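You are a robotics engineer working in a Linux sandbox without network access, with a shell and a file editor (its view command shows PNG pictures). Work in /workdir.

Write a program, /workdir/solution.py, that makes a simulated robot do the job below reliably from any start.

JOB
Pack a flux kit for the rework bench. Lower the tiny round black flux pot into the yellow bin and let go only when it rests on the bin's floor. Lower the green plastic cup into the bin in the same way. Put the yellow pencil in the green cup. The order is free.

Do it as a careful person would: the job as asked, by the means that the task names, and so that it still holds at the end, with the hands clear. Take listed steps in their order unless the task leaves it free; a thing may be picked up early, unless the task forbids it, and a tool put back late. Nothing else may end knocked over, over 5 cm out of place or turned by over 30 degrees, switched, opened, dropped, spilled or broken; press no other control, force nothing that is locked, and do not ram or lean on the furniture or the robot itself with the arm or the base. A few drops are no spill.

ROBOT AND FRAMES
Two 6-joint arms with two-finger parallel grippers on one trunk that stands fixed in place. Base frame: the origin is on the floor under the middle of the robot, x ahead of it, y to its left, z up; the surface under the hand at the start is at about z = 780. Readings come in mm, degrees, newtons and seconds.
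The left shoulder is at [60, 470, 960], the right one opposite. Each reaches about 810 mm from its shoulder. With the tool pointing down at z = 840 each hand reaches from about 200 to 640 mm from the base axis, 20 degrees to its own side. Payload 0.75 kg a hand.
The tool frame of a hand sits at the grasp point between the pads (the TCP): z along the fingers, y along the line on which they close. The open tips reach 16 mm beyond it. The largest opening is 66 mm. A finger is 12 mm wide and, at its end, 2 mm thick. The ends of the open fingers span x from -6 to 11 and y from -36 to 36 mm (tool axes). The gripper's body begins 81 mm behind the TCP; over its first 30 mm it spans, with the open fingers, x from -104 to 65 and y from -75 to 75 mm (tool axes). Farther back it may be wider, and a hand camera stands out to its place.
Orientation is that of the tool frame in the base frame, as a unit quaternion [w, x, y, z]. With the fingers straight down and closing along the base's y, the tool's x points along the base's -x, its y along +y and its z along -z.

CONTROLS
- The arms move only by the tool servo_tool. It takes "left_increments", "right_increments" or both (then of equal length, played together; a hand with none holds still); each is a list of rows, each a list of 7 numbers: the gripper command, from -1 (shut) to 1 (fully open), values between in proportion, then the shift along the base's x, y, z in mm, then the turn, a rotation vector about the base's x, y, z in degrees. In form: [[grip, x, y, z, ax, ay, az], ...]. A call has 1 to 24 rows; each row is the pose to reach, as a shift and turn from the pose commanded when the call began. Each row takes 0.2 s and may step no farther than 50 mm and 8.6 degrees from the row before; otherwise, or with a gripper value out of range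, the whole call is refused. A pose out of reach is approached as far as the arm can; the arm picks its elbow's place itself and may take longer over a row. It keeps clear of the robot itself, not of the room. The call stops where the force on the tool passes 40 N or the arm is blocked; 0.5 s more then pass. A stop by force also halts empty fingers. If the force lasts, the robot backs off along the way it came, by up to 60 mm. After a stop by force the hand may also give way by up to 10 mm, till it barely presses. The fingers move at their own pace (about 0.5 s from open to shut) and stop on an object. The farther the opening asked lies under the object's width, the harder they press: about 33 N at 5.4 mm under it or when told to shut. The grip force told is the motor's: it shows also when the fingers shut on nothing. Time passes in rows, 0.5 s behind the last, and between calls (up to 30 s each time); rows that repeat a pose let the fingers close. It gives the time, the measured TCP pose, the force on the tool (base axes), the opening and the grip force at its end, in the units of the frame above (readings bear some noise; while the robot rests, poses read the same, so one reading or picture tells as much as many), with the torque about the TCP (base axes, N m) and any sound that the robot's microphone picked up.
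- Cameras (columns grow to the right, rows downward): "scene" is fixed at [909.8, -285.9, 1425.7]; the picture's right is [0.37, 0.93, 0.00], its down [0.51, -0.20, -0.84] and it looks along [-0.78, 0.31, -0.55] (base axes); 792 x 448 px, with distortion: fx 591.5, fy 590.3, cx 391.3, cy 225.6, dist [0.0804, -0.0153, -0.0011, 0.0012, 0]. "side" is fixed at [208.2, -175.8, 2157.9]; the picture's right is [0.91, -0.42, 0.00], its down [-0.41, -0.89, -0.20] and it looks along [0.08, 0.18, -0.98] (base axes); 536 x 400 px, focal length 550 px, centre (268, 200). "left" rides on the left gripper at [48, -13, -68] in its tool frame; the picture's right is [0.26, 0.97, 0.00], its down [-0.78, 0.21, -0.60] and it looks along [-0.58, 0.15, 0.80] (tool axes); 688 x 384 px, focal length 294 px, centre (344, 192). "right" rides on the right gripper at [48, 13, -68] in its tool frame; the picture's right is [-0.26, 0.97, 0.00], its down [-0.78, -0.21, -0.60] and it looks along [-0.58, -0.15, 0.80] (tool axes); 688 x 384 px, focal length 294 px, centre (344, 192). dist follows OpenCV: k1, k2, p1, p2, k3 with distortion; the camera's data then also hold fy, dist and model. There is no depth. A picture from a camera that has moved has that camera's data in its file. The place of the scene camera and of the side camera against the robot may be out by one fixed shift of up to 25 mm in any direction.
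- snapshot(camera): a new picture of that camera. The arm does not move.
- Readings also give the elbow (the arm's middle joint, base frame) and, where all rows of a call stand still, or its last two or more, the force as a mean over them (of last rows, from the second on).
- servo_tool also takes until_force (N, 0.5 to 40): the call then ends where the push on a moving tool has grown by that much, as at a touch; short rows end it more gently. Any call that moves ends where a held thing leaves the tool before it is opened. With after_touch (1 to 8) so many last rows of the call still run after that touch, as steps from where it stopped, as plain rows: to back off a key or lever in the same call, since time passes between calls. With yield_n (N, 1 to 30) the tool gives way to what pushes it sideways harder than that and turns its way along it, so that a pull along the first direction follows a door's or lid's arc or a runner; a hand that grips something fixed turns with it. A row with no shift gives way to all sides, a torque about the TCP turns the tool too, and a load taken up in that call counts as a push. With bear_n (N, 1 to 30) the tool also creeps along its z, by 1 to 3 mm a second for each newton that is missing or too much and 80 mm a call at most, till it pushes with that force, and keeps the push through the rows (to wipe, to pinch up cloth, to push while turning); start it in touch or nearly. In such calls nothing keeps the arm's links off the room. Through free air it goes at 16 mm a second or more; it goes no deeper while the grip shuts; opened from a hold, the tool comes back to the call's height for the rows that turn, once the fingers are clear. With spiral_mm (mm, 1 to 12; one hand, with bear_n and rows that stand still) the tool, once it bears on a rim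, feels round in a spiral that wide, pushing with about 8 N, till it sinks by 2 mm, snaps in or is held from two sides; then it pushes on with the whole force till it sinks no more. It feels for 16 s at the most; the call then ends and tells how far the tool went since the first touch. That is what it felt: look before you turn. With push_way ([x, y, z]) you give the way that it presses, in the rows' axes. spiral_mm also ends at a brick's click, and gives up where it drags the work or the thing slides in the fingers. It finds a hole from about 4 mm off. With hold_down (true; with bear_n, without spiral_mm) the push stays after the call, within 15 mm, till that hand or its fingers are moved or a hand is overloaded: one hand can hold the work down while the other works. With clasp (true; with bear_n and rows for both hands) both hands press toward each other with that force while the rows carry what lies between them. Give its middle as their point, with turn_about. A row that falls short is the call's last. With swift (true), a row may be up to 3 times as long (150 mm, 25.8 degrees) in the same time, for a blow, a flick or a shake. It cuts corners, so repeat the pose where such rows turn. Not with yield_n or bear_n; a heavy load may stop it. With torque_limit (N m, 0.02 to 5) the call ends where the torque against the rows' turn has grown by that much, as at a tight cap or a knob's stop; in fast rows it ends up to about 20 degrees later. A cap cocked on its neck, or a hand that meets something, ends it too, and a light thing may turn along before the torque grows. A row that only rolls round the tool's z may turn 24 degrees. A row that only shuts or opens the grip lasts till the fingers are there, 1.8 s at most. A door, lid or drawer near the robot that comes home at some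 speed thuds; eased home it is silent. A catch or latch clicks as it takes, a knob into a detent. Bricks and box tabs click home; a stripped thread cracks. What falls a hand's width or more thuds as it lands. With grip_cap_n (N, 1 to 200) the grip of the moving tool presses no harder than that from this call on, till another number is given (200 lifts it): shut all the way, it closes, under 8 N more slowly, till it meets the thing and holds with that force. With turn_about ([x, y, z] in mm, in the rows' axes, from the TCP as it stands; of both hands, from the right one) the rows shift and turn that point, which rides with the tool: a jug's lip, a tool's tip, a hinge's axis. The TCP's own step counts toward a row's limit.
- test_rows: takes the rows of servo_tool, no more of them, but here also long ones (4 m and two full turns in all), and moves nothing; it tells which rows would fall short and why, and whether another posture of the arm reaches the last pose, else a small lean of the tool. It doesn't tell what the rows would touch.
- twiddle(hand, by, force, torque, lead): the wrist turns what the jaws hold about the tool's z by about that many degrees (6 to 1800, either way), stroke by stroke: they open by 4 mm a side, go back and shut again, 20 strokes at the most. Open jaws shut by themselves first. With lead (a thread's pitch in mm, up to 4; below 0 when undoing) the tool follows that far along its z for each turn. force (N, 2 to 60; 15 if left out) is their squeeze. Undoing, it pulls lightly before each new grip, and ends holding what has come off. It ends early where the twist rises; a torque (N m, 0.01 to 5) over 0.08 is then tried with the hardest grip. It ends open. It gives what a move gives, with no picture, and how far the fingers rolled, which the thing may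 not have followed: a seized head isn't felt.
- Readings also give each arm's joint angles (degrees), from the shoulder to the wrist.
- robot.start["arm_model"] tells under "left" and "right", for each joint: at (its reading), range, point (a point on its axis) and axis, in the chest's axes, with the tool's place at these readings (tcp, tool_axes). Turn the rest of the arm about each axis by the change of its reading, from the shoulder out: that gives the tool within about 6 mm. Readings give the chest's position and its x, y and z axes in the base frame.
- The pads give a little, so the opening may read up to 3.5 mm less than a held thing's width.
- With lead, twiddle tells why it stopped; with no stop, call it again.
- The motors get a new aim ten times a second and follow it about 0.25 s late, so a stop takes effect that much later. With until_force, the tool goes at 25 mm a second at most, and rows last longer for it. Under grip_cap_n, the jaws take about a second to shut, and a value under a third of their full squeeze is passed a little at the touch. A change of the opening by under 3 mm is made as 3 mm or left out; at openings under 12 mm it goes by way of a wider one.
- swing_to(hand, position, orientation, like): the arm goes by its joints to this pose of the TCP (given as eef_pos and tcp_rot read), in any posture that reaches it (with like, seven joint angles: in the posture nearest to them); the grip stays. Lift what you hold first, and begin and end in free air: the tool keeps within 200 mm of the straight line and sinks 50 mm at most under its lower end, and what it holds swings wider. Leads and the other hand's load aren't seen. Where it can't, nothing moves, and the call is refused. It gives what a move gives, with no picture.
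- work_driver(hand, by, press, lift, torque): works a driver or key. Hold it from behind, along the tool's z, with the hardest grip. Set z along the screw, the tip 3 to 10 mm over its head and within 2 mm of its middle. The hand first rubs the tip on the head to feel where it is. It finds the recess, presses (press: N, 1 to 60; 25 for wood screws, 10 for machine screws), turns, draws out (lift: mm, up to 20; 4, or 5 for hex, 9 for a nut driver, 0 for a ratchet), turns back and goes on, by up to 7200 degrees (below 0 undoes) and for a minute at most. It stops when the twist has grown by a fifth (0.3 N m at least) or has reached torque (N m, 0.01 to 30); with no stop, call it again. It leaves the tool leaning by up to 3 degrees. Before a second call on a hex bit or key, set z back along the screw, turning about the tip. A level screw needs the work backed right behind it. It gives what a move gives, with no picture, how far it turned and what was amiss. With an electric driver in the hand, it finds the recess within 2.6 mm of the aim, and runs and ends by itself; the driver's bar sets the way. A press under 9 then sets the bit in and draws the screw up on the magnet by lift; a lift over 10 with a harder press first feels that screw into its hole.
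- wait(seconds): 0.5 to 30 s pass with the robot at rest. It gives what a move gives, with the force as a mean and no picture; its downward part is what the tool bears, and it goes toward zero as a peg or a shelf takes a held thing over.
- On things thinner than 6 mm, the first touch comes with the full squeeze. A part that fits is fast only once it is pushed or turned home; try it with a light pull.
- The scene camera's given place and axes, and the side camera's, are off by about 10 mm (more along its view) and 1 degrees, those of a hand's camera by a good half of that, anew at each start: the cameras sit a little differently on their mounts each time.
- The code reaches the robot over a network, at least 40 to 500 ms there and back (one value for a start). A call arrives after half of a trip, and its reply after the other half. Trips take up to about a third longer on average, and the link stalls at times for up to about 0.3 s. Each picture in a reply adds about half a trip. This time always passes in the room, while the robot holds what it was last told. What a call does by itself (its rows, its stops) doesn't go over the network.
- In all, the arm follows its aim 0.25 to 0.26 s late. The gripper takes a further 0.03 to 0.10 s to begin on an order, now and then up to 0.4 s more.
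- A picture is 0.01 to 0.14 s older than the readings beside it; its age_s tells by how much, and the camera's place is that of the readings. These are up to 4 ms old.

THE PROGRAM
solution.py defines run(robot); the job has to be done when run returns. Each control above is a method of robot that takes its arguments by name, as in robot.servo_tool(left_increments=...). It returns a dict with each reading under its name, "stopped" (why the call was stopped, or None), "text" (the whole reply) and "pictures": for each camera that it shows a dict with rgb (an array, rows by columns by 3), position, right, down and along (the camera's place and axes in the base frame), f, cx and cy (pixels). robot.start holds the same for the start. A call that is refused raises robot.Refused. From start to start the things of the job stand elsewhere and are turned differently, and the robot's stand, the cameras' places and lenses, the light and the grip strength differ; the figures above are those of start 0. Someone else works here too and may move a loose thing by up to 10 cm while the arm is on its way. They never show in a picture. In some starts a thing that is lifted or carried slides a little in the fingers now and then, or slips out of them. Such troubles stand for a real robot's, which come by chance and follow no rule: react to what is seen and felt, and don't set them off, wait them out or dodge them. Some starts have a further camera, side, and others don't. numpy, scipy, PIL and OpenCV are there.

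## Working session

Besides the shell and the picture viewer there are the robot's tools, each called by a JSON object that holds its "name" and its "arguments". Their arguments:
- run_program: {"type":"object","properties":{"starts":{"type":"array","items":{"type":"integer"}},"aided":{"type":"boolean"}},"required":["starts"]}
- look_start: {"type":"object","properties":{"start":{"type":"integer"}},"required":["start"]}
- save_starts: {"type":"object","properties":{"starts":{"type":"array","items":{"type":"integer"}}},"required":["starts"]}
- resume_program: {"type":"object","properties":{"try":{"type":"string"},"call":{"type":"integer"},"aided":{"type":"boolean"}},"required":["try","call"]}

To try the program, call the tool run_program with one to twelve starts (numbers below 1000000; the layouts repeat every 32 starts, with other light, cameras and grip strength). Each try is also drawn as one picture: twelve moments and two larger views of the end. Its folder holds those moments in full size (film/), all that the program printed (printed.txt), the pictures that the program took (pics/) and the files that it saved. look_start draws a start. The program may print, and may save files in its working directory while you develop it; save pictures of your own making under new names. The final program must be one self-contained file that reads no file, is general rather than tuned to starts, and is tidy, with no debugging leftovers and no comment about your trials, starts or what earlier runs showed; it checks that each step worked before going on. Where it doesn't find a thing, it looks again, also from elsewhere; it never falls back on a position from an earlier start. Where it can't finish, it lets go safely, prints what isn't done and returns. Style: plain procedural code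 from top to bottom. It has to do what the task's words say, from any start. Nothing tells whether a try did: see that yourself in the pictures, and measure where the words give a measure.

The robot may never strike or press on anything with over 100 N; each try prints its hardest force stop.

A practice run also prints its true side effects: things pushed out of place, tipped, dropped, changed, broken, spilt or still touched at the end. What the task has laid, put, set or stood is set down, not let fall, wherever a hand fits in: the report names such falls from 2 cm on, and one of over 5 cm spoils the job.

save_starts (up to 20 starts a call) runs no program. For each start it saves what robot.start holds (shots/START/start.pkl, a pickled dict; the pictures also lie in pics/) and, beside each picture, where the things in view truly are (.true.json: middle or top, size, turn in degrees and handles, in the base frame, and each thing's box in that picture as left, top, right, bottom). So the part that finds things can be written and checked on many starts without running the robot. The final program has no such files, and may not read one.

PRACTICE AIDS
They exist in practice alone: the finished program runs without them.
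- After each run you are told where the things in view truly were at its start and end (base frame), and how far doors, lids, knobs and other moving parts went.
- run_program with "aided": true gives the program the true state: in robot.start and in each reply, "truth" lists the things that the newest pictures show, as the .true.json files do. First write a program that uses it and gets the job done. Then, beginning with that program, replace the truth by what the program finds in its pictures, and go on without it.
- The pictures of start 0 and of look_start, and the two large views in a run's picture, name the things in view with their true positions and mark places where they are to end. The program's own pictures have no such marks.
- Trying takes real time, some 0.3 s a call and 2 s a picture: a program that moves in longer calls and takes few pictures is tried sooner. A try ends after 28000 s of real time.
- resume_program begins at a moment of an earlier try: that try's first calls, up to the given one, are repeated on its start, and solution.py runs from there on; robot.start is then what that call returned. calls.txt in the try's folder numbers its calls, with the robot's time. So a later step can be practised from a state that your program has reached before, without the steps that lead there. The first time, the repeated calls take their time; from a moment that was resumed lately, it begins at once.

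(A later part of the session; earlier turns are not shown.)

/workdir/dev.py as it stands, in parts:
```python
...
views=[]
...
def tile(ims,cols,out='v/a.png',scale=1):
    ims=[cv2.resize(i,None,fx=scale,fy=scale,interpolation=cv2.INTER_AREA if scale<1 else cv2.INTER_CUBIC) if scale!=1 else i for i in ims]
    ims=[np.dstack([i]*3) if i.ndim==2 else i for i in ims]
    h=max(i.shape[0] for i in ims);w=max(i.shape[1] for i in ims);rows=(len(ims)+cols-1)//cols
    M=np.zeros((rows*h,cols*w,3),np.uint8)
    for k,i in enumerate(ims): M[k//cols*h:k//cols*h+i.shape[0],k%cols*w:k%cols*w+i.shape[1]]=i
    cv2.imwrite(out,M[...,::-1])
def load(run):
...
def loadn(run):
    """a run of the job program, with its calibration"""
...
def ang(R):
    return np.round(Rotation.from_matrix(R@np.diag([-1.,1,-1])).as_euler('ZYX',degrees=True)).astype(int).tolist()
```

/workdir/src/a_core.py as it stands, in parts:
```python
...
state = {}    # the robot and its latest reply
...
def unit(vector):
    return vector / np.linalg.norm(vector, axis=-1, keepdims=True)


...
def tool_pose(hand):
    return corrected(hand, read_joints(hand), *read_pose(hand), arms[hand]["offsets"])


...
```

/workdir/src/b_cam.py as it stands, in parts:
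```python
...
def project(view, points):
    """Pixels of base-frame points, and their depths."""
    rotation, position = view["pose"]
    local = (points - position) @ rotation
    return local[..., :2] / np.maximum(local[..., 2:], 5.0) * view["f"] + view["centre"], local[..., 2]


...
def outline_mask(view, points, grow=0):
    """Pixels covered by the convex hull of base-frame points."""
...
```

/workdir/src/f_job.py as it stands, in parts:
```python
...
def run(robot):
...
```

{"name": "run_program", "arguments": {"starts": [40,41,42,43,44,45,46,47,48,49,50,51], "aided": true}}

```text
start 40: the program ran to its end; ended at 726 s after 404 calls; force stops 0; side effects: none; picture: runs/020_start40/film.png
truly, at the start (base frame, mm): flux pot middle [388.0, -273.0, 789.0], turned 138.0 degrees; parts bin middle [426.0, -96.0, 843.0], turned 170.0 degrees; plastic cup middle [370.0, 156.0, 833.0], turned 65.0 degrees; pencil middle [480.0, 226.0, 784.0], turned -36.0 degrees
truly, at the end (base frame, mm): flux pot middle [469.0, -107.0, 793.0], turned 31.0 degrees; parts bin middle [426.0, -96.0, 843.0], turned 170.0 degrees; plastic cup middle [438.0, -39.0, 837.0], turned 125.0 degrees; pencil middle [446.0, -48.0, 830.0], turned 130.0 degrees; glue box middle [420.0, -418.0, 789.0], turned -90.0 degrees
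truly, parts that move: middle gift box lid turns from 0 (shut) to 150 (open) degrees: -0 at the start, -0 to -0 on the way, -0 at the end; bottom gift box lid turns from 0 (shut) to 150 (open) degrees: -0 at the start, -0 to -0 on the way, -0 at the end; test jig power switch slides from 0 (shut) to 12 (open) mm: 0 at the start, 0 to 0 on the way, 0 at the end; test jig test button slides from 0 (shut) to 2 (open) mm: -0 at the start, -0 to -0 on the way, -0 at the end; test jig erase button slides from 0 (shut) to 2 (open) mm: -0 at the start, -0 to -0 on the way, -0 at the end; test jig flash button slides from 0 (shut) to 2 (open) mm: -0 at the start, -0 to -0 on the way, -0 at the end; test jig clamp turns from 0 (shut) to 100 (open) degrees: -0 at the start, -0 to -0 on the way, -0 at the end; second part of the stud strap turns from -40 (shut) to 40 (open) degrees: -0.1 at the start, -0.1 to -0.1 on the way, -0.1 at the end
The flux kit is packed.

start 41: the program ran to its end; ended at 374 s after 265 calls; force stops 0; side effects: none; picture: runs/020_start41/film.png
truly, at the start (base frame, mm): flux pot middle [336.0, -320.0, 789.0], turned -13.0 degrees; parts bin middle [372.0, -111.0, 843.0], turned 19.0 degrees; plastic cup middle [464.0, 248.0, 833.0], turned 65.0 degrees; pencil middle [321.0, 217.0, 784.0], turned -108.0 degrees; test jig power switch middle [595.0, 391.0, 827.0], slid to 0.0 (shut 0.0, open 12.0)
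truly, at the end (base frame, mm): flux pot middle [406.0, -115.0, 793.0], turned -120.0 degrees; parts bin middle [372.0, -111.0, 843.0], turned 19.0 degrees; plastic cup middle [362.0, -142.0, 837.0], turned 82.0 degrees; pencil middle [360.0, -139.0, 824.0], turned -141.0 degrees; glue box middle [370.0, -418.0, 789.0], turned -90.0 degrees; circuit board middle [585.0, -455.0, 790.0], turned -55.0 degrees
truly, parts that move: test jig power switch slides from 0 (shut) to 12 (open) mm: 0 at the start, 0 to 0 on the way, 0 at the end; top gift box lid turns from 0 (shut) to 150 (open) degrees: -0 at the start, -0 to -0 on the way, -0 at the end; middle gift box lid turns from 0 (shut) to 150 (open) degrees: -0 at the start, -0 to -0 on the way, -0 at the end; bottom gift box lid turns from 0 (shut) to 150 (open) degrees: -0 at the start, -0 to -0 on the way, -0 at the end; test jig test button slides from 0 (shut) to 2 (open) mm: -0 at the start, -0 to -0 on the way, -0 at the end; test jig erase button slides from 0 (shut) to 2 (open) mm: -0 at the start, -0 to -0 on the way, -0 at the end; test jig flash button slides from 0 (shut) to 2 (open) mm: -0 at the start, -0 to -0 on the way, -0 at the end; test jig clamp turns from 0 (shut) to 100 (open) degrees: -0 at the start, -0 to -0 on the way, -0 at the end
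The flux kit is packed.

start 42: the program ran to its end; ended at 481 s after 282 calls; force stops 0; side effects: none; picture: runs/020_start42/film.png
truly, at the start (base frame, mm): flux pot middle [254.0, -275.0, 789.0], turned -112.0 degrees; parts bin middle [322.0, -91.0, 843.0], turned 75.0 degrees; plastic cup middle [324.0, 89.0, 833.0], turned 96.0 degrees; pencil middle [353.0, 262.0, 784.0], turned -145.0 degrees; glue box middle [320.0, -418.0, 789.0], turned -90.0 degrees; build list middle [560.0, -7.0, 780.0], its own corners [[518.0, 105.0, 780.0], [489.0, -103.0, 780.0], [603.0, -119.0, 780.0], [632.0, 89.0, 780.0]], 100% lying open
truly, at the end (base frame, mm): flux pot middle [328.0, -125.0, 793.0], turned 12.0 degrees; parts bin middle [322.0, -91.0, 843.0], turned 75.0 degrees; plastic cup middle [275.0, -94.0, 837.0], turned -119.0 degrees; pencil middle [275.0, -95.0, 824.0], turned 109.0 degrees; glue box middle [320.0, -418.0, 789.0], turned -90.0 degrees; test jig power switch middle [545.0, 391.0, 827.0], slid to 0.0 (shut 0.0, open 12.0); circuit board middle [535.0, -455.0, 790.0], turned -55.0 degrees; open watch head middle [535.0, -455.0, 789.0], turned -90.0 degrees; case back middle [530.0, -520.0, 785.0], turned -90.0 degrees; circuit board middle [540.0, -400.0, 790.0], turned -90.0 degrees; open watch head middle [540.0, -400.0, 789.0], turned -90.0 degrees; test jig flash button middle [584.0, 429.0, 821.0], slid to -0.0 (shut 0.0, open 2.0); test jig test button middle [584.0, 385.0, 821.0], slid to -0.0 (shut 0.0, open 2.0)
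truly, parts that move: test jig power switch slides from 0 (shut) to 12 (open) mm: 0 at the start, 0 to 0 on the way, 0 at the end; test jig test button slides from 0 (shut) to 2 (open) mm: -0 at the start, -0 to -0 on the way, -0 at the end; top gift box lid turns from 0 (shut) to 150 (open) degrees: -0 at the start, -0 to -0 on the way, -0 at the end; bottom gift box lid turns from 0 (shut) to 150 (open) degrees: -0 at the start, -0 to -0 on the way, -0 at the end; middle gift box lid turns from 0 (shut) to 150 (open) degrees: -0 at the start, -0 to -0 on the way, -0 at the end; test jig erase button slides from 0 (shut) to 2 (open) mm: -0 at the start, -0 to -0 on the way, -0 at the end; test jig flash button slides from 0 (shut) to 2 (open) mm: -0 at the start, -0 to -0 on the way, -0 at the end; test jig clamp turns from 0 (shut) to 100 (open) degrees: -0 at the start, -0 to -0 on the way, -0 at the end
The flux kit is packed.

start 43: the program ran to its end; ended at 567 s after 354 calls; force stops 0; side effects: none; picture: runs/020_start43/film.png
truly, at the start (base frame, mm): flux pot middle [244.0, -286.0, 789.0], turned 100.0 degrees; parts bin middle [331.0, -31.0, 843.0], turned -83.0 degrees; plastic cup middle [351.0, 143.0, 833.0], turned 64.0 degrees; pencil middle [453.0, 235.0, 784.0], turned 42.0 degrees; test jig power switch middle [545.0, 391.0, 827.0], slid to 0.0 (shut 0.0, open 12.0); test jig erase button middle [584.0, 341.0, 821.0], slid to -0.0 (shut 0.0, open 2.0)
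truly, at the end (base frame, mm): flux pot middle [340.0, -59.0, 793.0], turned -146.0 degrees; parts bin middle [331.0, -31.0, 843.0], turned -83.0 degrees; plastic cup middle [284.0, -56.0, 837.0], turned 84.0 degrees; pencil middle [283.0, -57.0, 824.0], turned 62.0 degrees; glue box middle [320.0, -418.0, 789.0], turned -90.0 degrees; circuit board middle [535.0, -455.0, 790.0], turned -55.0 degrees; open watch head middle [535.0, -455.0, 789.0], turned -90.0 degrees; case back middle [530.0, -520.0, 785.0], turned -90.0 degrees; circuit board middle [540.0, -400.0, 790.0], turned -90.0 degrees; open watch head middle [540.0, -400.0, 789.0], turned -90.0 degrees; smudged case back middle [530.0, -568.0, 785.0], turned -90.0 degrees; test jig flash button middle [584.0, 429.0, 821.0], slid to -0.0 (shut 0.0, open 2.0)
truly, parts that move: test jig power switch slides from 0 (shut) to 12 (open) mm: 0 at the start, 0 to 0 on the way, 0 at the end; test jig erase button slides from 0 (shut) to 2 (open) mm: -0 at the start, -0 to -0 on the way, -0 at the end; test jig flash button slides from 0 (shut) to 2 (open) mm: -0 at the start, -0 to -0 on the way, -0 at the end; test jig test button slides from 0 (shut) to 2 (open) mm: -0 at the start, -0 to -0 on the way, -0 at the end; top gift box lid turns from 0 (shut) to 150 (open) degrees: -0 at the start, -0 to -0 on the way, -0 at the end; bottom gift box lid turns from 0 (shut) to 150 (open) degrees: -0 at the start, -0 to -0 on the way, -0 at the end; first part of the holed strap turns from -40 (shut) to 40 (open) degrees: 0.3 at the start, 0.3 to 0.3 on the way, 0.3 at the end; middle gift box lid turns from 0 (shut) to 150 (open) degrees: -0 at the start, -0 to -0 on the way, -0 at the end
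The flux kit is packed.

start 44: the program ran to its end; ended at 547 s after 329 calls; force stops 0; side effects: none; picture: runs/020_start44/film.png
truly, at the start (base frame, mm): flux pot middle [320.0, -328.0, 789.0], turned -160.0 degrees; parts bin middle [365.0, -145.0, 843.0], turned 90.0 degrees; plastic cup middle [444.0, 151.0, 833.0], turned 106.0 degrees; pencil middle [386.0, 266.0, 784.0], turned -168.0 degrees
truly, at the end (base frame, mm): flux pot middle [381.0, -171.0, 793.0], turned -34.0 degrees; parts bin middle [365.0, -145.0, 843.0], turned 90.0 degrees; plastic cup middle [319.0, -156.0, 837.0], turned -58.0 degrees; pencil middle [321.0, -159.0, 825.0], turned -57.0 degrees; glue box middle [370.0, -418.0, 789.0], turned -90.0 degrees
truly, parts that move: test jig power switch slides from 0 (shut) to 12 (open) mm: 0 at the start, 0 to 0 on the way, 0 at the end; top gift box lid turns from 0 (shut) to 150 (open) degrees: -0 at the start, -0 to -0 on the way, -0 at the end; middle gift box lid turns from 0 (shut) to 150 (open) degrees: -0 at the start, -0 to -0 on the way, -0 at the end; bottom gift box lid turns from 0 (shut) to 150 (open) degrees: -0 at the start, -0 to -0 on the way, -0 at the end; test jig flash button slides from 0 (shut) to 2 (open) mm: -0 at the start, -0 to -0 on the way, -0 at the end; test jig test button slides from 0 (shut) to 2 (open) mm: -0 at the start, -0 to -0 on the way, -0 at the end; test jig erase button slides from 0 (shut) to 2 (open) mm: -0 at the start, -0 to -0 on the way, -0 at the end; test jig clamp turns from 0 (shut) to 100 (open) degrees: -0 at the start, -0 to -0 on the way, -0 at the end
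The flux kit is packed.

start 45: the program ran to its end; ended at 399 s after 265 calls; force stops 0; side effects: none; picture: runs/020_start45/film.png
truly, at the start (base frame, mm): flux pot middle [307.0, -377.0, 789.0], turned 42.0 degrees; parts bin middle [396.0, -128.0, 843.0], turned 37.0 degrees; plastic cup middle [312.0, 181.0, 833.0], turned 136.0 degrees; pencil middle [385.0, 290.0, 784.0], turned -163.0 degrees; glue box middle [370.0, -418.0, 789.0], turned -90.0 degrees
truly, at the end (base frame, mm): flux pot middle [430.0, -123.0, 793.0], turned -60.0 degrees; parts bin middle [396.0, -128.0, 843.0], turned 37.0 degrees; plastic cup middle [441.0, -178.0, 837.0], turned 39.0 degrees; pencil middle [443.0, -178.0, 824.0], turned 135.0 degrees; glue box middle [370.0, -418.0, 789.0], turned -90.0 degrees; test jig power switch middle [595.0, 391.0, 827.0], slid to 0.0 (shut 0.0, open 12.0)
truly, parts that move: test jig power switch slides from 0 (shut) to 12 (open) mm: 0 at the start, 0 to 0 on the way, 0 at the end; top gift box lid turns from 0 (shut) to 150 (open) degrees: -0 at the start, -0 to -0 on the way, -0 at the end; middle gift box lid turns from 0 (shut) to 150 (open) degrees: -0 at the start, -0 to -0 on the way, -0 at the end; bottom gift box lid turns from 0 (shut) to 150 (open) degrees: -0 at the start, -0 to -0 on the way, -0 at the end; test jig test button slides from 0 (shut) to 2 (open) mm: -0 at the start, -0 to -0 on the way, -0 at the end; test jig erase button slides from 0 (shut) to 2 (open) mm: -0 at the start, -0 to -0 on the way, -0 at the end; test jig flash button slides from 0 (shut) to 2 (open) mm: -0 at the start, -0 to -0 on the way, -0 at the end; test jig clamp turns from 0 (shut) to 100 (open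) degrees: -0 at the start, -0 to -0 on the way, -0 at the end
The flux kit is packed.

start 46: the program ran to its end; ended at 388 s after 273 calls; force stops 0; side effects: none; picture: runs/020_start46/film.png
truly, at the start (base frame, mm): flux pot middle [458.0, -173.0, 789.0], turned 33.0 degrees; parts bin middle [366.0, -17.0, 843.0], turned -93.0 degrees; plastic cup middle [392.0, 157.0, 833.0], turned -68.0 degrees; pencil middle [420.0, 385.0, 784.0], turned 99.0 degrees; test jig power switch middle [595.0, 391.0, 827.0], slid to 0.0 (shut 0.0, open 12.0)
truly, at the end (base frame, mm): flux pot middle [347.0, -45.0, 793.0], turned -151.0 degrees; parts bin middle [366.0, -17.0, 843.0], turned -93.0 degrees; plastic cup middle [404.0, -12.0, 837.0], turned 11.0 degrees; pencil middle [403.0, -12.0, 824.0], turned -65.0 degrees; glue box middle [370.0, -418.0, 789.0], turned -90.0 degrees; circuit board middle [585.0, -455.0, 790.0], turned -55.0 degrees
truly, parts that move: test jig power switch slides from 0 (shut) to 12 (open) mm: 0 at the start, 0 to 0 on the way, 0 at the end; top gift box lid turns from 0 (shut) to 150 (open) degrees: -0 at the start, -0 to -0 on the way, -0 at the end; middle gift box lid turns from 0 (shut) to 150 (open) degrees: -0 at the start, -0 to -0 on the way, -0 at the end; bottom gift box lid turns from 0 (shut) to 150 (open) degrees: -0 at the start, -0 to -0 on the way, -0 at the end; test jig test button slides from 0 (shut) to 2 (open) mm: -0 at the start, -0 to -0 on the way, -0 at the end; test jig erase button slides from 0 (shut) to 2 (open) mm: -0 at the start, -0 to -0 on the way, -0 at the end; test jig flash button slides from 0 (shut) to 2 (open) mm: -0 at the start, -0 to -0 on the way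, -0 at the end; test jig clamp turns from 0 (shut) to 100 (open) degrees: -0 at the start, -0 to -0 on the way, -0 at the end
The flux kit is packed.

start 47: the program ran to its end; ended at 479 s after 314 calls; force stops 0; side effects: none; picture: runs/020_start47/film.png
truly, at the start (base frame, mm): flux pot middle [454.0, -287.0, 789.0], turned 96.0 degrees; parts bin middle [383.0, -145.0, 843.0], turned -95.0 degrees; plastic cup middle [346.0, 133.0, 833.0], turned 130.0 degrees; pencil middle [482.0, 117.0, 784.0], turned -2.0 degrees; glue box middle [370.0, -418.0, 789.0], turned -90.0 degrees
truly, at the end (base frame, mm): flux pot middle [383.0, -188.0, 793.0], turned -109.0 degrees; parts bin middle [383.0, -145.0, 843.0], turned -95.0 degrees; plastic cup middle [429.0, -140.0, 837.0], turned 41.0 degrees; pencil middle [426.0, -138.0, 824.0], turned 47.0 degrees; glue box middle [370.0, -418.0, 789.0], turned -90.0 degrees; test jig power switch middle [595.0, 391.0, 827.0], slid to 0.0 (shut 0.0, open 12.0)
truly, parts that move: test jig power switch slides from 0 (shut) to 12 (open) mm: 0 at the start, 0 to 0 on the way, 0 at the end; top gift box lid turns from 0 (shut) to 150 (open) degrees: -0 at the start, -0 to -0 on the way, -0 at the end; middle gift box lid turns from 0 (shut) to 150 (open) degrees: -0 at the start, -0 to -0 on the way, -0 at the end; bottom gift box lid turns from 0 (shut) to 150 (open) degrees: -0 at the start, -0 to -0 on the way, -0 at the end; test jig test button slides from 0 (shut) to 2 (open) mm: -0 at the start, -0 to -0 on the way, -0 at the end; test jig erase button slides from 0 (shut) to 2 (open) mm: -0 at the start, -0 to -0 on the way, -0 at the end; test jig flash button slides from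 0 (shut) to 2 (open) mm: -0 at the start, -0 to -0 on the way, -0 at the end; test jig clamp turns from 0 (shut) to 100 (open) degrees: -0 at the start, -0 to -0 on the way, -0 at the end
The flux kit is packed.

start 48: the program ran to its end; ended at 460 s after 275 calls; force stops 0; side effects: none; picture: runs/020_start48/film.png
truly, at the start (base frame, mm): flux pot middle [312.0, -285.0, 789.0], turned 177.0 degrees; parts bin middle [414.0, 4.0, 843.0], turned -2.0 degrees; plastic cup middle [311.0, 192.0, 833.0], turned -64.0 degrees; pencil middle [399.0, 229.0, 784.0], turned 121.0 degrees; glue box middle [370.0, -368.0, 789.0], turned -90.0 degrees
truly, at the end (base frame, mm): flux pot middle [457.0, -11.0, 793.0], turned 31.0 degrees; parts bin middle [414.0, 4.0, 843.0], turned -2.0 degrees; plastic cup middle [403.0, -53.0, 837.0], turned -142.0 degrees; pencil middle [412.0, -60.0, 830.0], turned -41.0 degrees; glue box middle [370.0, -368.0, 789.0], turned -90.0 degrees
truly, parts that move: test jig power switch slides from 0 (shut) to 12 (open) mm: 0 at the start, 0 to 0 on the way, 0 at the end; top gift box lid turns from 0 (shut) to 150 (open) degrees: -0 at the start, -0 to -0 on the way, -0 at the end; middle gift box lid turns from 0 (shut) to 150 (open) degrees: -0 at the start, -0 to -0 on the way, -0 at the end; bottom gift box lid turns from 0 (shut) to 150 (open) degrees: -0 at the start, -0 to -0 on the way, -0 at the end; test jig erase button slides from 0 (shut) to 2 (open) mm: -0 at the start, -0 to -0 on the way, -0 at the end; test jig test button slides from 0 (shut) to 2 (open) mm: -0 at the start, -0 to -0 on the way, -0 at the end; test jig flash button slides from 0 (shut) to 2 (open) mm: -0 at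 the start, -0 to -0 on the way, -0 at the end; test jig clamp turns from 0 (shut) to 100 (open) degrees: -0 at the start, -0 to -0 on the way, -0 at the end
The flux kit is packed.

start 49: the program ran to its end; ended at 447 s after 326 calls; force stops 0; side effects: none; picture: runs/020_start49/film.png
truly, at the start (base frame, mm): flux pot middle [457.0, -254.0, 789.0], turned 146.0 degrees; parts bin middle [329.0, -33.0, 843.0], turned -51.0 degrees; plastic cup middle [391.0, 160.0, 833.0], turned -60.0 degrees; pencil middle [263.0, 311.0, 784.0], turned 149.0 degrees; test jig erase button middle [584.0, 391.0, 821.0], slid to -0.0 (shut 0.0, open 2.0); glue box middle [320.0, -368.0, 789.0], turned -90.0 degrees; test jig test button middle [584.0, 435.0, 821.0], slid to -0.0 (shut 0.0, open 2.0); build list middle [560.0, 43.0, 780.0], its own corners [[518.0, 155.0, 780.0], [489.0, -53.0, 780.0], [603.0, -69.0, 780.0], [632.0, 139.0, 780.0]], 100% lying open; wristwatch middle [671.0, 148.0, 802.0], turned -90.0 degrees; test jig middle [615.0, 435.0, 809.0], turned -90.0 degrees
truly, at the end (base frame, mm): flux pot middle [336.0, -68.0, 793.0], turned 170.0 degrees; parts bin middle [329.0, -33.0, 843.0], turned -51.0 degrees; plastic cup middle [365.0, -2.0, 837.0], turned 52.0 degrees; pencil middle [363.0, -3.0, 824.0], turned -35.0 degrees; glue box middle [320.0, -368.0, 789.0], turned -90.0 degrees; case back middle [530.0, -470.0, 785.0], turned -90.0 degrees; smudged case back middle [530.0, -518.0, 785.0], turned -90.0 degrees; circuit board middle [535.0, -405.0, 790.0], turned -55.0 degrees; open watch head middle [535.0, -405.0, 789.0], turned -90.0 degrees; circuit board middle [540.0, -350.0, 790.0], turned -90.0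 degrees; open watch head middle [540.0, -350.0, 789.0], turned -90.0 degrees
truly, parts that move: test jig erase button slides from 0 (shut) to 2 (open) mm: -0 at the start, -0 to -0 on the way, -0 at the end; test jig test button slides from 0 (shut) to 2 (open) mm: -0 at the start, -0 to -0 on the way, -0 at the end; top gift box lid turns from 0 (shut) to 150 (open) degrees: -0 at the start, -0 to -0 on the way, -0 at the end; middle gift box lid turns from 0 (shut) to 150 (open) degrees: -0 at the start, -0 to -0 on the way, -0 at the end; bottom gift box lid turns from 0 (shut) to 150 (open) degrees: -0 at the start, -0 to -0 on the way, -0 at the end; test jig power switch slides from 0 (shut) to 12 (open) mm: 0 at the start, 0 to 0 on the way, 0 at the end; second part of the stud strap turns from -40 (shut) to 40 (open) degrees: -0.1 at the start, -0.1 to -0.1 on the way, -0.1 at the end; test jig flash button slides from 0 (shut) to 2 (open) mm: -0 at the start, -0 to -0 on the way, -0 at the end
The flux kit is packed.

start 50: the program ran to its end; ended at 661 s after 391 calls; force stops 0; side effects: none; picture: runs/020_start50/film.png
truly, at the start (base frame, mm): flux pot middle [508.0, -249.0, 789.0], turned 160.0 degrees; parts bin middle [439.0, -76.0, 843.0], turned -176.0 degrees; plastic cup middle [399.0, 235.0, 833.0], turned 17.0 degrees; pencil middle [549.0, 168.0, 784.0], turned -121.0 degrees; glue box middle [420.0, -418.0, 789.0], turned -90.0 degrees; press ram middle [680.0, -865.0, 883.0], slid to 0.0 (shut 0.0, open 42.0); smudged case back middle [630.0, -568.0, 785.0], turned -90.0 degrees; press lever middle [710.0, -901.0, 984.0], turned to -0.0 degrees (shut 0.0, open 90.0); case back middle [630.0, -520.0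, 785.0], turned -90.0 degrees
truly, at the end (base frame, mm): flux pot middle [472.0, -10.0, 793.0], turned 73.0 degrees; parts bin middle [429.0, -11.0, 843.0], turned -176.0 degrees; plastic cup middle [444.0, 28.0, 837.0], turned -111.0 degrees; pencil middle [444.0, 29.0, 824.0], turned -59.0 degrees; glue box middle [420.0, -418.0, 789.0], turned -90.0 degrees
truly, parts that move: press ram slides from 0 (shut) to 42 (open) mm: 0 at the start, 0 to 0 on the way, 0 at the end; press lever turns from 0 (shut) to 90 (open) degrees: -0 at the start, -0 to -0 on the way, -0 at the end; top gift box lid turns from 0 (shut) to 150 (open) degrees: -0 at the start, -0 to -0 on the way, -0 at the end; middle gift box lid turns from 0 (shut) to 150 (open) degrees: -0 at the start, -0 to -0 on the way, -0 at the end; test jig power switch slides from 0 (shut) to 12 (open) mm: 0 at the start, 0 to 0 on the way, 0 at the end; test jig test button slides from 0 (shut) to 2 (open) mm: -0 at the start, -0 to -0 on the way, -0 at the end; test jig erase button slides from 0 (shut) to 2 (open) mm: -0 at the start, -0 to -0 on the way, -0 at the end; test jig flash button slides from 0 (shut) to 2 (open) mm: -0 at the start, -0 to -0 on the way, -0 at the end
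The flux kit is packed.

start 51: the program ran to its end; ended at 502 s after 306 calls; force stops 0; side effects: none; picture: runs/020_start51/film.png
truly, at the start (base frame, mm): flux pot middle [418.0, -333.0, 789.0], turned 103.0 degrees; parts bin middle [332.0, -119.0, 843.0], turned 174.0 degrees; plastic cup middle [396.0, 87.0, 833.0], turned -2.0 degrees; pencil middle [397.0, 297.0, 784.0], turned -171.0 degrees; glue box middle [370.0, -418.0, 789.0], turned -90.0 degrees
truly, at the end (base frame, mm): flux pot middle [365.0, -126.0, 793.0], turned -42.0 degrees; parts bin middle [332.0, -119.0, 843.0], turned 174.0 degrees; plastic cup middle [337.0, -63.0, 837.0], turned 67.0 degrees; pencil middle [341.0, -80.0, 831.0], turned -104.0 degrees; glue box middle [370.0, -418.0, 789.0], turned -90.0 degrees; circuit board middle [585.0, -455.0, 790.0], turned -55.0 degrees; test jig power switch middle [595.0, 391.0, 827.0], slid to 0.0 (shut 0.0, open 12.0)
truly, parts that move: top gift box lid turns from 0 (shut) to 150 (open) degrees: -0 at the start, -0 to -0 on the way, -0 at the end; test jig power switch slides from 0 (shut) to 12 (open) mm: 0 at the start, 0 to 0 on the way, 0 at the end; middle gift box lid turns from 0 (shut) to 150 (open) degrees: -0 at the start, -0 to -0 on the way, -0 at the end; bottom gift box lid turns from 0 (shut) to 150 (open) degrees: -0 at the start, -0 to -0 on the way, -0 at the end; test jig test button slides from 0 (shut) to 2 (open) mm: -0 at the start, -0 to -0 on the way, -0 at the end; test jig erase button slides from 0 (shut) to 2 (open) mm: -0 at the start, -0 to -0 on the way, -0 at the end; test jig flash button slides from 0 (shut) to 2 (open) mm: -0 at the start, -0 to -0 on the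 way, -0 at the end; test jig clamp turns from 0 (shut) to 100 (open) degrees: -0 at the start, -0 to -0 on the way, -0 at the end
The flux kit is packed.
```

```bash
cd /workdir; python ev.py '020_*' | cut -c1-200
```

```text
020_start40
  77 pack_pot/take/approach/lower: pot [388, -273, 789]->[480, -256, 789] yaw 138->140 tilt 0->0
  80 FAIL fit_edges ['pot', 'view22'] 
  147 FAIL pack ['pencil', 'fn'] 
  152 FAIL look_for ['pencil'] 
  190 FAIL set_down ['left', 'fn'] 
  190 FAIL travel ['left'] 
  190 pack_pencil/move_pencil/set_down/travel/rise: pencil in hand [-8.  3. 13.]->[-10.  -6.  59.] tilt 2->38 gap 0.0
  191 ['heard: thud']
  191 pack_pencil/move_pencil/give_up/let_go/set_gap: pencil [474, 218, 910]->[409, 156, 784] yaw -36->-82 tilt 38->120
  283 pack_cup/take/lower h=0 err [-1.2 -1.4 -4.7]
  286 pack_cup/take/rise: cup in hand [ 29. -31.  35.]->[ 19. -33.  48.] tilt 4->13 gap 3.4
  288 cup SHIFTED
  325 pack_cup/set_down/let_go/set_gap: cup [444, -41, 840]->[436, -36, 838] yaw 116->133 tilt 8->3
020_start41
020_start42
  70 pack_pot/take/approach/lower: pot [254, -275, 789]->[261, -272, 789] yaw -112->-112 tilt 0->0
  71 pack_pot/take/approach/lower: pot [261, -272, 789]->[303, -253, 789] yaw -112->-113 tilt 0->0
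  74 FAIL fit_edges ['pot', 'view20'] 
  103 pack_pot/take/rise: pot in hand [ 0.  1. 17.]->[ 1.  1. 22.] tilt 0->2 gap 18.6
  172 pack_pencil/take/rise: pencil in hand [-20.  -7.  46.]->[-13.  -6.  50.] tilt 1->12 gap 6.7
020_start43
  70 pack_pot/take/approach/lower: pot [244, -286, 789]->[244, -294, 789] yaw 100->100 tilt 0->0
  71 pack_pot/take/approach/lower: pot [244, -294, 789]->[248, -374, 789] yaw 100->98 tilt 0->0
  74 FAIL fit_edges ['pot', 'view20'] 
020_start44
020_start45
020_start46
020_start47
  162 FAIL set_down ['left', 'fn'] 
  165 FAIL lower ['left'] 
  169 pack_pencil/move_pencil/set_down/lower STOP stopped in row 2 (left hand): the held thing left the tool; the commanded pose is now the measured one
  169 ['heard: thud']
  169 pack_pencil/move_pencil/set_down/lower: pencil in hand [ 5. -3. 14.]->[ 10. -49.  71.] tilt 1->120 gap 0.0
  170 FAIL travel ['left'] 
  264 pack_cup/take/rise: cup in hand [26. 36. 42.]->[19. 38. 47.] tilt 3->7 gap 3.4
  266 cup SHIFTED
020_start48
  85 pack_pot/take/set_gap: pot [312, -285, 789]->[310, -288, 789] yaw 177->177 tilt 0->0
  118 pack_pot/set_down/let_go/rise: pot [458, -8, 793]->[457, -11, 793] yaw 29->31 tilt 0->0
020_start49
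  181 pack_pencil/move_pencil/set_down/let_go/rise: pencil [296, 304, 784]->[292, 308, 784] yaw -140->-140 tilt 0->60
020_start50
  64 pack_pot/take/approach/travel: bin [439, -76, 843]->[429, -11, 843] yaw -176->-176 tilt 0->0
  65 FAIL check_bin ['right'] 
  67 bin_has_moved None
  334 cup SHIFTED
  378 pack_cup/set_down/let_go/set_gap: cup [438, 39, 843]->[450, 29, 841] yaw -96->-105 tilt 24->11
  379 pack_cup/set_down/let_go/rise: cup [450, 29, 841]->[444, 28, 837] yaw -105->-111 tilt 11->0
020_start51
  160 pack_pencil/take/rise STOP stopped in row 6 (left hand): the held thing left the tool; the commanded pose is now the measured one
  160 pack_pencil/take/rise: pencil [397, 297, 784]->[388, 253, 784] yaw -171->171 tilt 1->120
  222 pack_pencil/put_in_cup/let_go/set_gap: pencil [393, 79, 844]->[383, 76, 827] yaw -103->-158 tilt 90->79
```

```bash
cd /workdir && cat > t43.py <<'EOF'
# trace of the held cup: true tilt and believed tilt
from dev import *
L,E=loadn(sys.argv[1]);lo,hi=map(int,sys.argv[2:4]);N=E['notes']
hand=sys.argv[4] if len(sys.argv)>4 else 'left'
def where(k): return '/'.join(n['f'] for n in N if n['c0']<=k<n.get('c1',1e9) and n['f'] not in('glide','pack','pack_cup'))
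for k in range(lo,hi):
    name,kw,d=L[k]
    if name=='snapshot':
        for n in N:
            if n['f']=='has_shifted' and n['c1']==k+1:
                R,p=n['pose'];P=p+n['load']@R.T;ax=unit(P[24:].mean(0)-P[:24].mean(0))
                print('   believed axis',ax.round(2),'tilt',np.degrees(np.arccos(ax[2])).round(),'mid',((P[24:].mean(0)+P[:24].mean(0))/2).round(),n['r'])
        continue
    state['reply']=d;T=d.get('truth') or [];T=T['things'] if isinstance(T,dict) else T
    c=[t for t in T if t['name']=='plastic cup']
    R,p=tool_pose(hand)
    print(k,where(k),p.round(1),ang(R),d[hand+'_contact_force'][2],d[hand+'_finger_gap'],(c[0]['centre'],c[0]['tilt'],c[0]['foot_top_z']) if c else '')
EOF
python t43.py 020_start50 322 381 | cut -c1-170
```

```text
322 set_down/check_bin/look [ 414.1   40.7 1050.1] [1, -15, -1] -7.2 3.0 ([416.0, 13.0, 1006.0], 0, [953.0, 1059.0])
324 set_down/lower [ 415.4   35.3 1011.5] [0, -13, -2] 6.0 3.0 ([415.0, 6.0, 968.0], 2, [914.0, 1022.0])
325 set_down/lower [412.4  39.9 982.6] [1, -14, -4] 3.4 3.0 ([413.0, 8.0, 940.0], 3, [885.0, 996.0])
326 set_down/lower [414.2  40.6 965.8] [1, -14, -5] 4.2 3.0 ([415.0, 9.0, 924.0], 4, [868.0, 979.0])
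327 set_down/lower [416.1  40.8 955.6] [1, -15, -5] 4.1 3.0 ([417.0, 9.0, 914.0], 4, [859.0, 969.0])
328 set_down/lower [415.1  40.2 945.5] [1, -14, -4] -0.6 3.0 ([416.0, 8.0, 903.0], 3, [848.0, 958.0])
329 set_down/check_bin/look [414.9  40.  944.7] [1, -14, -4] -0.1 3.0 ([415.0, 8.0, 903.0], 3, [847.0, 958.0])
331 set_down/lower [415.6  38.9 929.7] [1, -14, -4] 5.6 3.0 ([416.0, 7.0, 888.0], 3, [832.0, 943.0])
332 set_down/lower [414.4  39.7 911.8] [1, -14, -4] 6.8 3.0 ([414.0, 8.0, 869.0], 3, [814.0, 924.0])
333 set_down/lower [413.9  40.  897.2] [1, -13, -3] 0.1 3.0 ([414.0, 8.0, 855.0], 3, [800.0, 909.0])
334 set_down/has_shifted/look [414.   39.9 897.1] [1, -13, -3] 0.9 3.0 ([414.0, 8.0, 854.0], 3, [800.0, 909.0])
   believed axis [-0.37  0.1   0.92] tilt 22.0 mid [436.   4. 861.] True
336 set_down/travel/rise [ 412.5   38.8 1041. ] [1, -13, -3] -10.3 3.0 ([413.0, 9.0, 998.0], 2, [944.0, 1053.0])
337 set_down/travel [ 391.6   56.6 1043.5] [-88, -4, -2] -9.9 3.0 ([360.0, 67.0, 1001.0], 11, [943.0, 1059.0])
338 set_down/travel [ 395.6   35.8 1037.5] [165, 7, 2] -9.8 3.0 ([420.0, 63.0, 995.0], 21, [930.0, 1060.0])
339 set_down/has_shifted/look [ 395.9   35.4 1037.5] [165, 7, 2] -10.1 3.0 ([421.0, 62.0, 995.0], 21, [930.0, 1059.0])
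   believed axis [ 0.06 -0.04  1.  ] tilt 4.0 mid [395.  71. 996.] False
341 set_down/check_bin/look [ 396.6   35.1 1037.9] [165, 7, 3] -6.2 3.0 ([421.0, 62.0, 995.0], 21, [930.0, 1060.0])
343 set_down/lower [ 400.6   32.5 1023.3] [165, 7, 2] 8.0 3.0 ([426.0, 59.0, 981.0], 22, [916.0, 1046.0])
344 set_down/lower [ 404.8   25.3 1017. ] [165, 9, 3] 1.0 3.0 ([431.0, 51.0, 974.0], 24, [909.0, 1040.0])
345 set_down/lower [411.   17.  978.5] [166, 8, 2] -2.5 3.0 ([436.0, 43.0, 936.0], 23, [871.0, 1001.0])
346 set_down/lower [412.3  14.3 961.7] [165, 8, 3] 6.2 3.0 ([438.0, 40.0, 919.0], 23, [854.0, 985.0])
347 set_down/lower [411.9  15.9 932.4] [165, 8, 2] 2.8 3.0 ([437.0, 42.0, 890.0], 22, [825.0, 955.0])
348 set_down/check_bin/look [411.5  16.4 931.1] [165, 8, 2] 3.2 3.0 ([436.0, 42.0, 888.0], 22, [823.0, 953.0])
350 set_down/lower [412.   16.2 914. ] [165, 8, 3] 3.7 3.0 ([437.0, 42.0, 871.0], 22, [806.0, 937.0])
351 set_down/lower [411.7  16.8 899.1] [165, 8, 3] 1.8 3.0 ([437.0, 42.0, 856.0], 23, [791.0, 922.0])
352 set_down/has_shifted/look [411.7  17.  898.6] [165, 8, 3] -0.2 3.0 ([437.0, 42.0, 856.0], 23, [791.0, 921.0])
   believed axis [-0.   -0.04  1.  ] tilt 2.0 mid [413.  53. 855.] False
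354 set_down/check_bin/look [411.8  17.2 898.7] [165, 8, 3] -0.1 3.0 ([437.0, 42.0, 856.0], 23, [791.0, 921.0])
356 set_down/touch_down [412.   17.1 898.7] [165, 8, 3] 2.2 3.0 ([437.0, 42.0, 856.0], 23, [791.0, 921.0])
357 set_down/touch_down [412.2  16.8 898.1] [165, 8, 3] 3.9 3.0 ([437.0, 42.0, 856.0], 23, [790.0, 921.0])
358 set_down/touch_down [412.   17.  896.3] [165, 8, 3] 3.4 3.0 ([437.0, 42.0, 854.0], 23, [788.0, 919.0])
359 set_down/touch_down [412.4  16.5 896.2] [165, 9, 3] 4.3 3.0 ([438.0, 41.0, 853.0], 23, [788.0, 919.0])
360 set_down/touch_down [412.3  16.7 894.8] [165, 9, 3] 3.1 3.0 ([438.0, 41.0, 852.0], 23, [787.0, 918.0])
361 set_down/touch_down [412.1  17.  893.4] [165, 9, 3] 3.1 3.0 ([437.0, 42.0, 851.0], 23, [785.0, 916.0])
362 set_down/touch_down [412.2  16.9 893.3] [165, 9, 3] 2.4 3.0 ([437.0, 41.0, 850.0], 23, [785.0, 916.0])
363 set_down/touch_down [412.   17.1 890.7] [165, 9, 3] 3.9 3.0 ([437.0, 42.0, 848.0], 23, [783.0, 914.0])
364 set_down/touch_down [411.9  17.5 889.1] [165, 9, 3] 2.8 3.0 ([437.0, 42.0, 847.0], 23, [781.0, 912.0])
365 set_down/touch_down [412.2  17.2 889. ] [165, 9, 3] 2.9 3.0 ([437.0, 42.0, 846.0], 23, [781.0, 912.0])
366 set_down/touch_down [412.3  17.1 888.8] [165, 9, 3] 3.0 3.0 ([437.0, 42.0, 846.0], 23, [781.0, 912.0])
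367 set_down/touch_down [412.4  17.  888.7] [165, 9, 3] 3.2 3.0 ([438.0, 41.0, 846.0], 23, [780.0, 912.0])
368 set_down/touch_down [412.2  16.5 887.7] [165, 9, 3] 4.6 3.0 ([438.0, 41.0, 845.0], 23, [779.0, 911.0])
369 set_down/touch_down [412.5  16.1 887.4] [165, 9, 4] 4.5 3.0 ([438.0, 40.0, 845.0], 24, [779.0, 911.0])
370 set_down/touch_down [412.6  16.4 885.5] [165, 9, 3] 5.6 3.0 ([438.0, 41.0, 843.0], 24, [777.0, 909.0])
371 set_down/touch_down [413.   16.  885.1] [165, 9, 4] 8.3 3.0 ([438.0, 40.0, 843.0], 23, [777.0, 908.0])
372 set_down/touch_down [413.1  15.8 885. ] [165, 9, 4] 6.9 3.0 ([438.0, 40.0, 843.0], 23, [777.0, 908.0])
373 set_down/touch_down [413.4  15.1 884.8] [165, 9, 4] 9.1 3.0 ([438.0, 40.0, 843.0], 23, [777.0, 908.0])
374 set_down/touch_down [413.4  14.4 884.3] [165, 10, 4] 9.8 3.0 ([438.0, 40.0, 843.0], 24, [777.0, 908.0])
375 set_down/touch_down [413.5  14.2 884.2] [165, 10, 4] 9.8 3.0 ([438.0, 40.0, 843.0], 24, [777.0, 908.0])
376 set_down/touch_down [413.1  13.2 884. ] [165, 10, 4] 11.5 3.0 ([438.0, 39.0, 843.0], 24, [777.0, 908.0])
377 set_down/touch_down [413.1  13.4 884. ] [165, 10, 4] 7.1 3.0 ([438.0, 39.0, 843.0], 24, [777.0, 908.0])
378 set_down/let_go/set_gap [413.6  14.  884. ] [165, 10, 4] 2.2 24.0 ([450.0, 29.0, 841.0], 11, [783.0, 899.0])
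379 set_down/let_go/rise [410.9  16.3 944.6] [165, 8, 2] -7.6 24.0 ([444.0, 28.0, 837.0], 0, [784.0, 889.0])
380 set_down/let_go/rise [414.4  12.7 965.8] [165, 9, 3] -7.2 24.0 ([444.0, 28.0, 837.0], 0, [784.0, 889.0])
```

```bash
cd /workdir && cat > t44.py <<'EOF'
from dev import *
L,E=loadn(sys.argv[1]);ims=[];prev=None
def draw(im,v,load,c):
    R,p=v['tool'];P=p+load@R.T
    for Q in (P,P[24:]):
        m=outline_mask(v,Q).astype(np.uint8)
        cv2.drawContours(im,cv2.findContours(m,cv2.RETR_LIST,cv2.CHAIN_APPROX_NONE)[0],-1,c,1)
for n in E['notes']:
    if n['f']=='fit_held_cup':
        v=views[int(n['a'][0][4:])];im=(255*(v['rgb']/255.)**0.6).astype(np.uint8)
        draw(im,v,n['a'][1],(255,0,0));draw(im,v,n['r'],(0,0,255));ims.append(im);print(n['c0'],v['truth']['plastic cup']['tilt'],np.linalg.norm(n['a'][1]-n['r'],axis=1).max().round())
tile(ims[:6],2)
EOF
python t44.py 020_start50
```

```text
319 6 7.0
322 0 6.0
336 3 40.0
341 21 9.0
354 23 6.0
```

View /workdir/v/a.png

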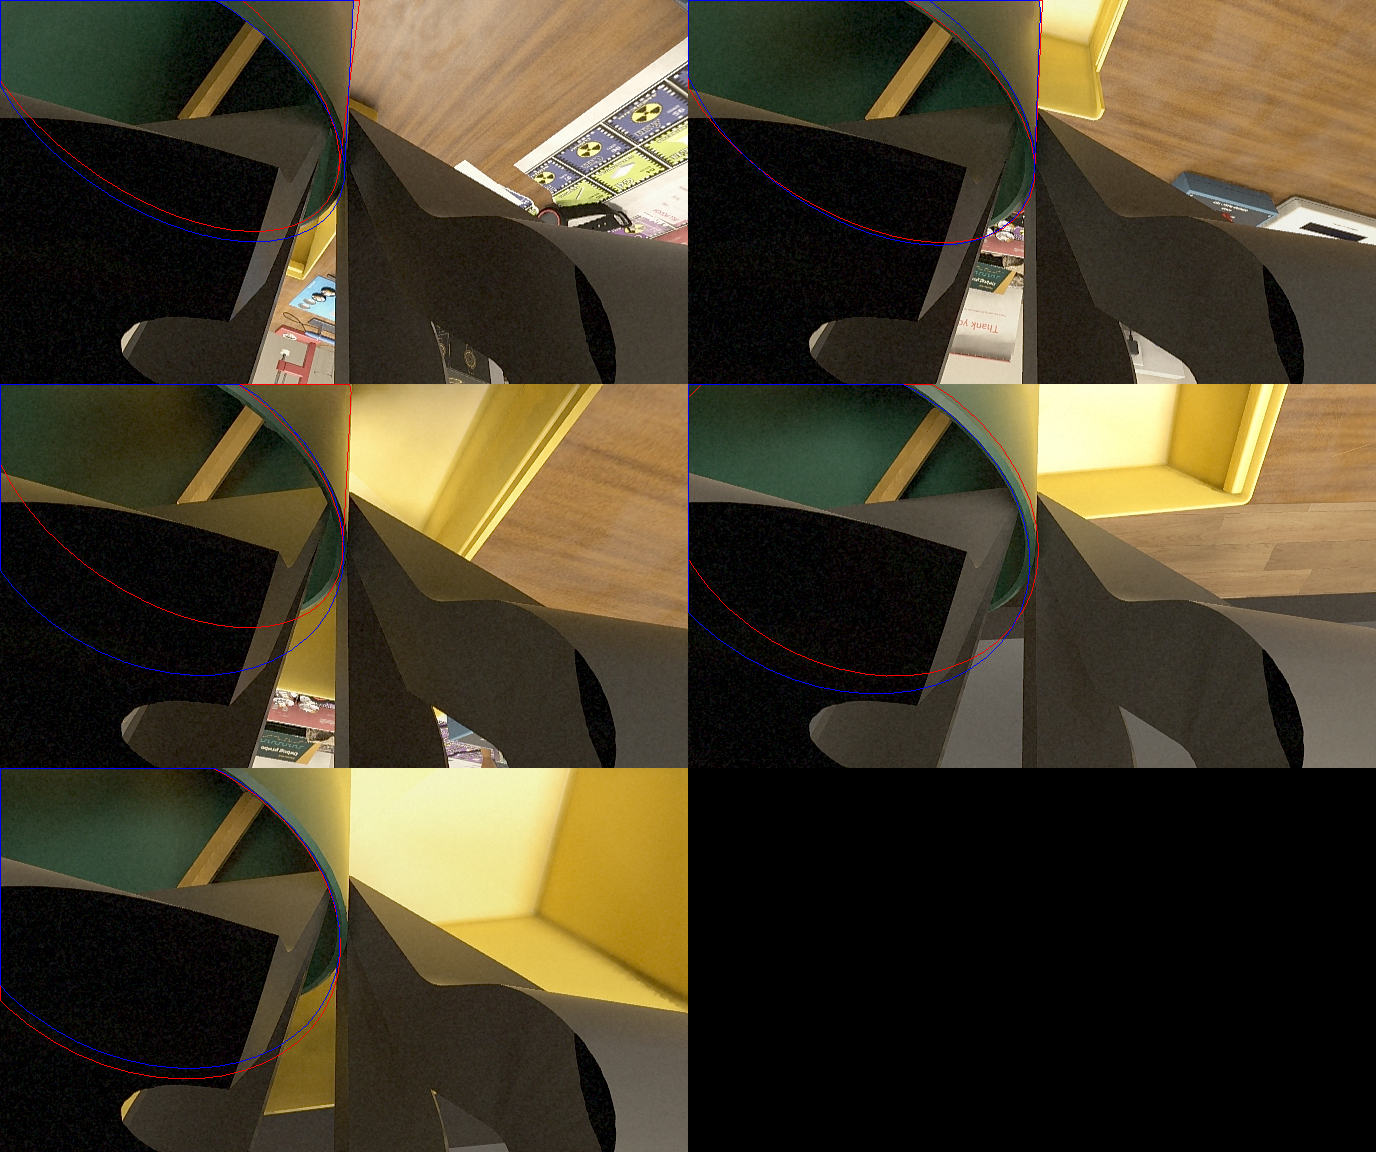

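```bash
cd /workdir && cat > t45.py <<'EOF'
# dataset of held-cup views: own view, last idle view, nominal load, true tilt and centre
from dev import *
from multiprocessing import Pool
def job(run):
    L,E=loadn(run);N=E['notes'];out=[];seq=None
    for i,n in enumerate(N):
        if n['f']=='take' and n['a'][1]=='cup': seq=None;t0=n
        if n['f']!='fit_held_cup': continue
        v=views[int(n['a'][0][4:])]
        if 'plastic cup' not in v['truth']: continue
        if seq is None:
            # truth just before the fingers shut
            k=[m for m in N if m['f']=='set_gap' and t0['c0']<=m['c0']<t0['c1']][-1]['c0']
            T=L[k-1][2].get('truth') or [];T=T['things'] if isinstance(T,dict) else T
            c=[t for t in T if t['name']=='plastic cup'][0]
            seq={'run':run.split('/')[-1],'load':n['a'][1],'views':[],'bias':np.array(c['centre'])-(t0['world']['cup'][:3]+[0,0,52.5])};out.append(seq)
        nxt=[w for w in views if w['call']==v['call']+2 and w['hand']!=v['hand']]
        idle=None
        if nxt: idle={k:nxt[0][k] for k in('rgb','pose','free','f','centre','hand')}
        seq['views'].append(({k:v[k] for k in('rgb','pose','free','f','centre','hand','tool','truth','gap')},n['r'],idle))
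    return out
if __name__=='__main__':
    with Pool(2) as p: D=sum(p.map(job,sorted(glob.glob('/workdir/runs/01[129]_*')+glob.glob('/workdir/runs/02[0-9]_*'))),[])
    pickle.dump(D,open('held2.pkl','wb'))
    for s in D:
        hand=s['views'][0][0]['hand'];side=np.sign(s['load'][:,1].mean())*(1 if hand=='left' else -1)
        ax=unit(s['load'][24:].mean(0)-s['load'][:24].mean(0))
        o=[]
        for v,load,idle in s['views']:
            R,p=v['tool'];P=p+load@R.T;a=unit(P[24:].mean(0)-P[:24].mean(0));t=v['truth']['plastic cup']
            mid=(P[24:].mean(0)+P[:24].mean(0))/2
            o.append(f"{np.degrees(np.arccos(a[2])):.0f}/{t['tilt']}(e{np.linalg.norm(mid+s['bias']-t['centre']):.0f})")
        print(s['run'],hand[0],int(side),round(np.degrees(np.arctan2(ax[0],-ax[2]))),' '.join(o))
EOF
python t45.py | sort -k3,3
```

```text
012_start18 l -1 -40 6/5(e2) 2/3(e5) 2/3(e4)
012_start32 l -1 -30 10/10(e4) 3/4(e6) 4/4(e3)
019_start64 l -1 -30 7/8(e3) 4/1(e5) 4/6(e5) 6/7(e3) 6/7(e2)
020_start41 l -1 -40 5/6(e2) 3/4(e3) 2/2(e2)
020_start43 l -1 -16 6/4(e4) 5/6(e4) 3/5(e3)
020_start47 r -1 -30 8/9(e3) 3/4(e6) 1/1(e4)
020_start48 l -1 -15 2/1(e6) 6/3(e5) 0/2(e5)
020_start50 l -1 -15 3/6(e5) 6/0(e5) 22/3(e23) 4/21(e28) 2/23(e26)
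012_start16 l 1 -15 2/2(e3) 3/6(e3) 5/7(e3)
012_start17 l 1 -15 5/5(e2) 2/4(e2) 4/6(e4)
012_start19 r 1 -29 3/5(e3) 4/7(e3) 3/5(e4)
012_start33 r 1 -40 3/4(e4) 2/4(e8) 2/4(e3)
012_start34 r 1 -29 2/3(e9) 1/2(e8) 1/4(e7)
012_start35 r 1 -40 2/3(e6) 4/6(e10) 5/6(e3) 1/2(e5) 1/1(e2)
012_start36 l 1 -40 1/6(e6) 6/8(e7) 3/6(e6)
012_start37 r 1 -30 4/6(e3) 3/7(e8) 2/5(e8)
012_start38 r 1 -29 3/3(e4) 3/4(e3) 4/5(e2)
012_start39 r 1 -40 2/4(e6) 4/8(e6) 4/6(e3)
020_start40 r 1 -40 14/16(e7) 6/10(e7) 5/7(e6)
020_start42 r 1 -14 1/3(e3) 2/6(e5) 2/4(e5)
020_start44 l 1 0 3/0(e2) 2/3(e2) 1/2(e3)
020_start44 r 1 -15 5/2(e3) 2/6(e3) 2/4(e3)
020_start45 r 1 -40 4/7(e4) 5/9(e6) 5/6(e2)
020_start46 l 1 -15 3/1(e1) 3/4(e2) 1/3(e2)
020_start49 l 1 -15 2/1(e1) 2/4(e2) 2/4(e2)
020_start51 r 1 -30 3/4(e3) 4/6(e1) 2/4(e3)
```

```bash
cd /workdir && cat > t46.py <<'EOF'
from dev import *
D=pickle.load(open('held2.pkl','rb'))
def draw(im,v,P,c):
    for Q in (P,P[24:]):
        m=outline_mask(v,Q).astype(np.uint8)
        cv2.drawContours(im,cv2.findContours(m,cv2.RETR_LIST,cv2.CHAIN_APPROX_NONE)[0],-1,c,1)
ims=[]
for s in D:
    if s['run'] not in('020_start40','020_start41','020_start46','020_start50','020_start51','020_start47'): continue
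    v,load,idle=s['views'][1];R,p=v['tool'];P=p+load@R.T
    im=(255*(v['rgb']/255.)**0.6).astype(np.uint8);im[~v['free']]=im[~v['free']]*0.6+[40,0,0];draw(im,v,P,(0,0,255));ims.append(cv2.resize(im,None,fx=.66,fy=.66,interpolation=cv2.INTER_AREA))
    im=(255*(idle['rgb']/255.)**0.6).astype(np.uint8);draw(im,idle,P,(0,0,255));c=project(idle,P.mean(0))[0].astype(int)
    ims.append(cv2.resize(im[max(c[1]-63,0):c[1]+63,max(c[0]-63,0):c[0]+63],None,fx=2,fy=2));print(s['run'])
tile([np.hstack([a[:252],np.pad(b,((0,252-b.shape[0]),(0,252-b.shape[1]),(0,0)))]) for a,b in zip(ims[::2],ims[1::2])],2)
EOF
python t46.py
```

```text
020_start40
020_start41
020_start46
020_start47
020_start50
020_start51
```

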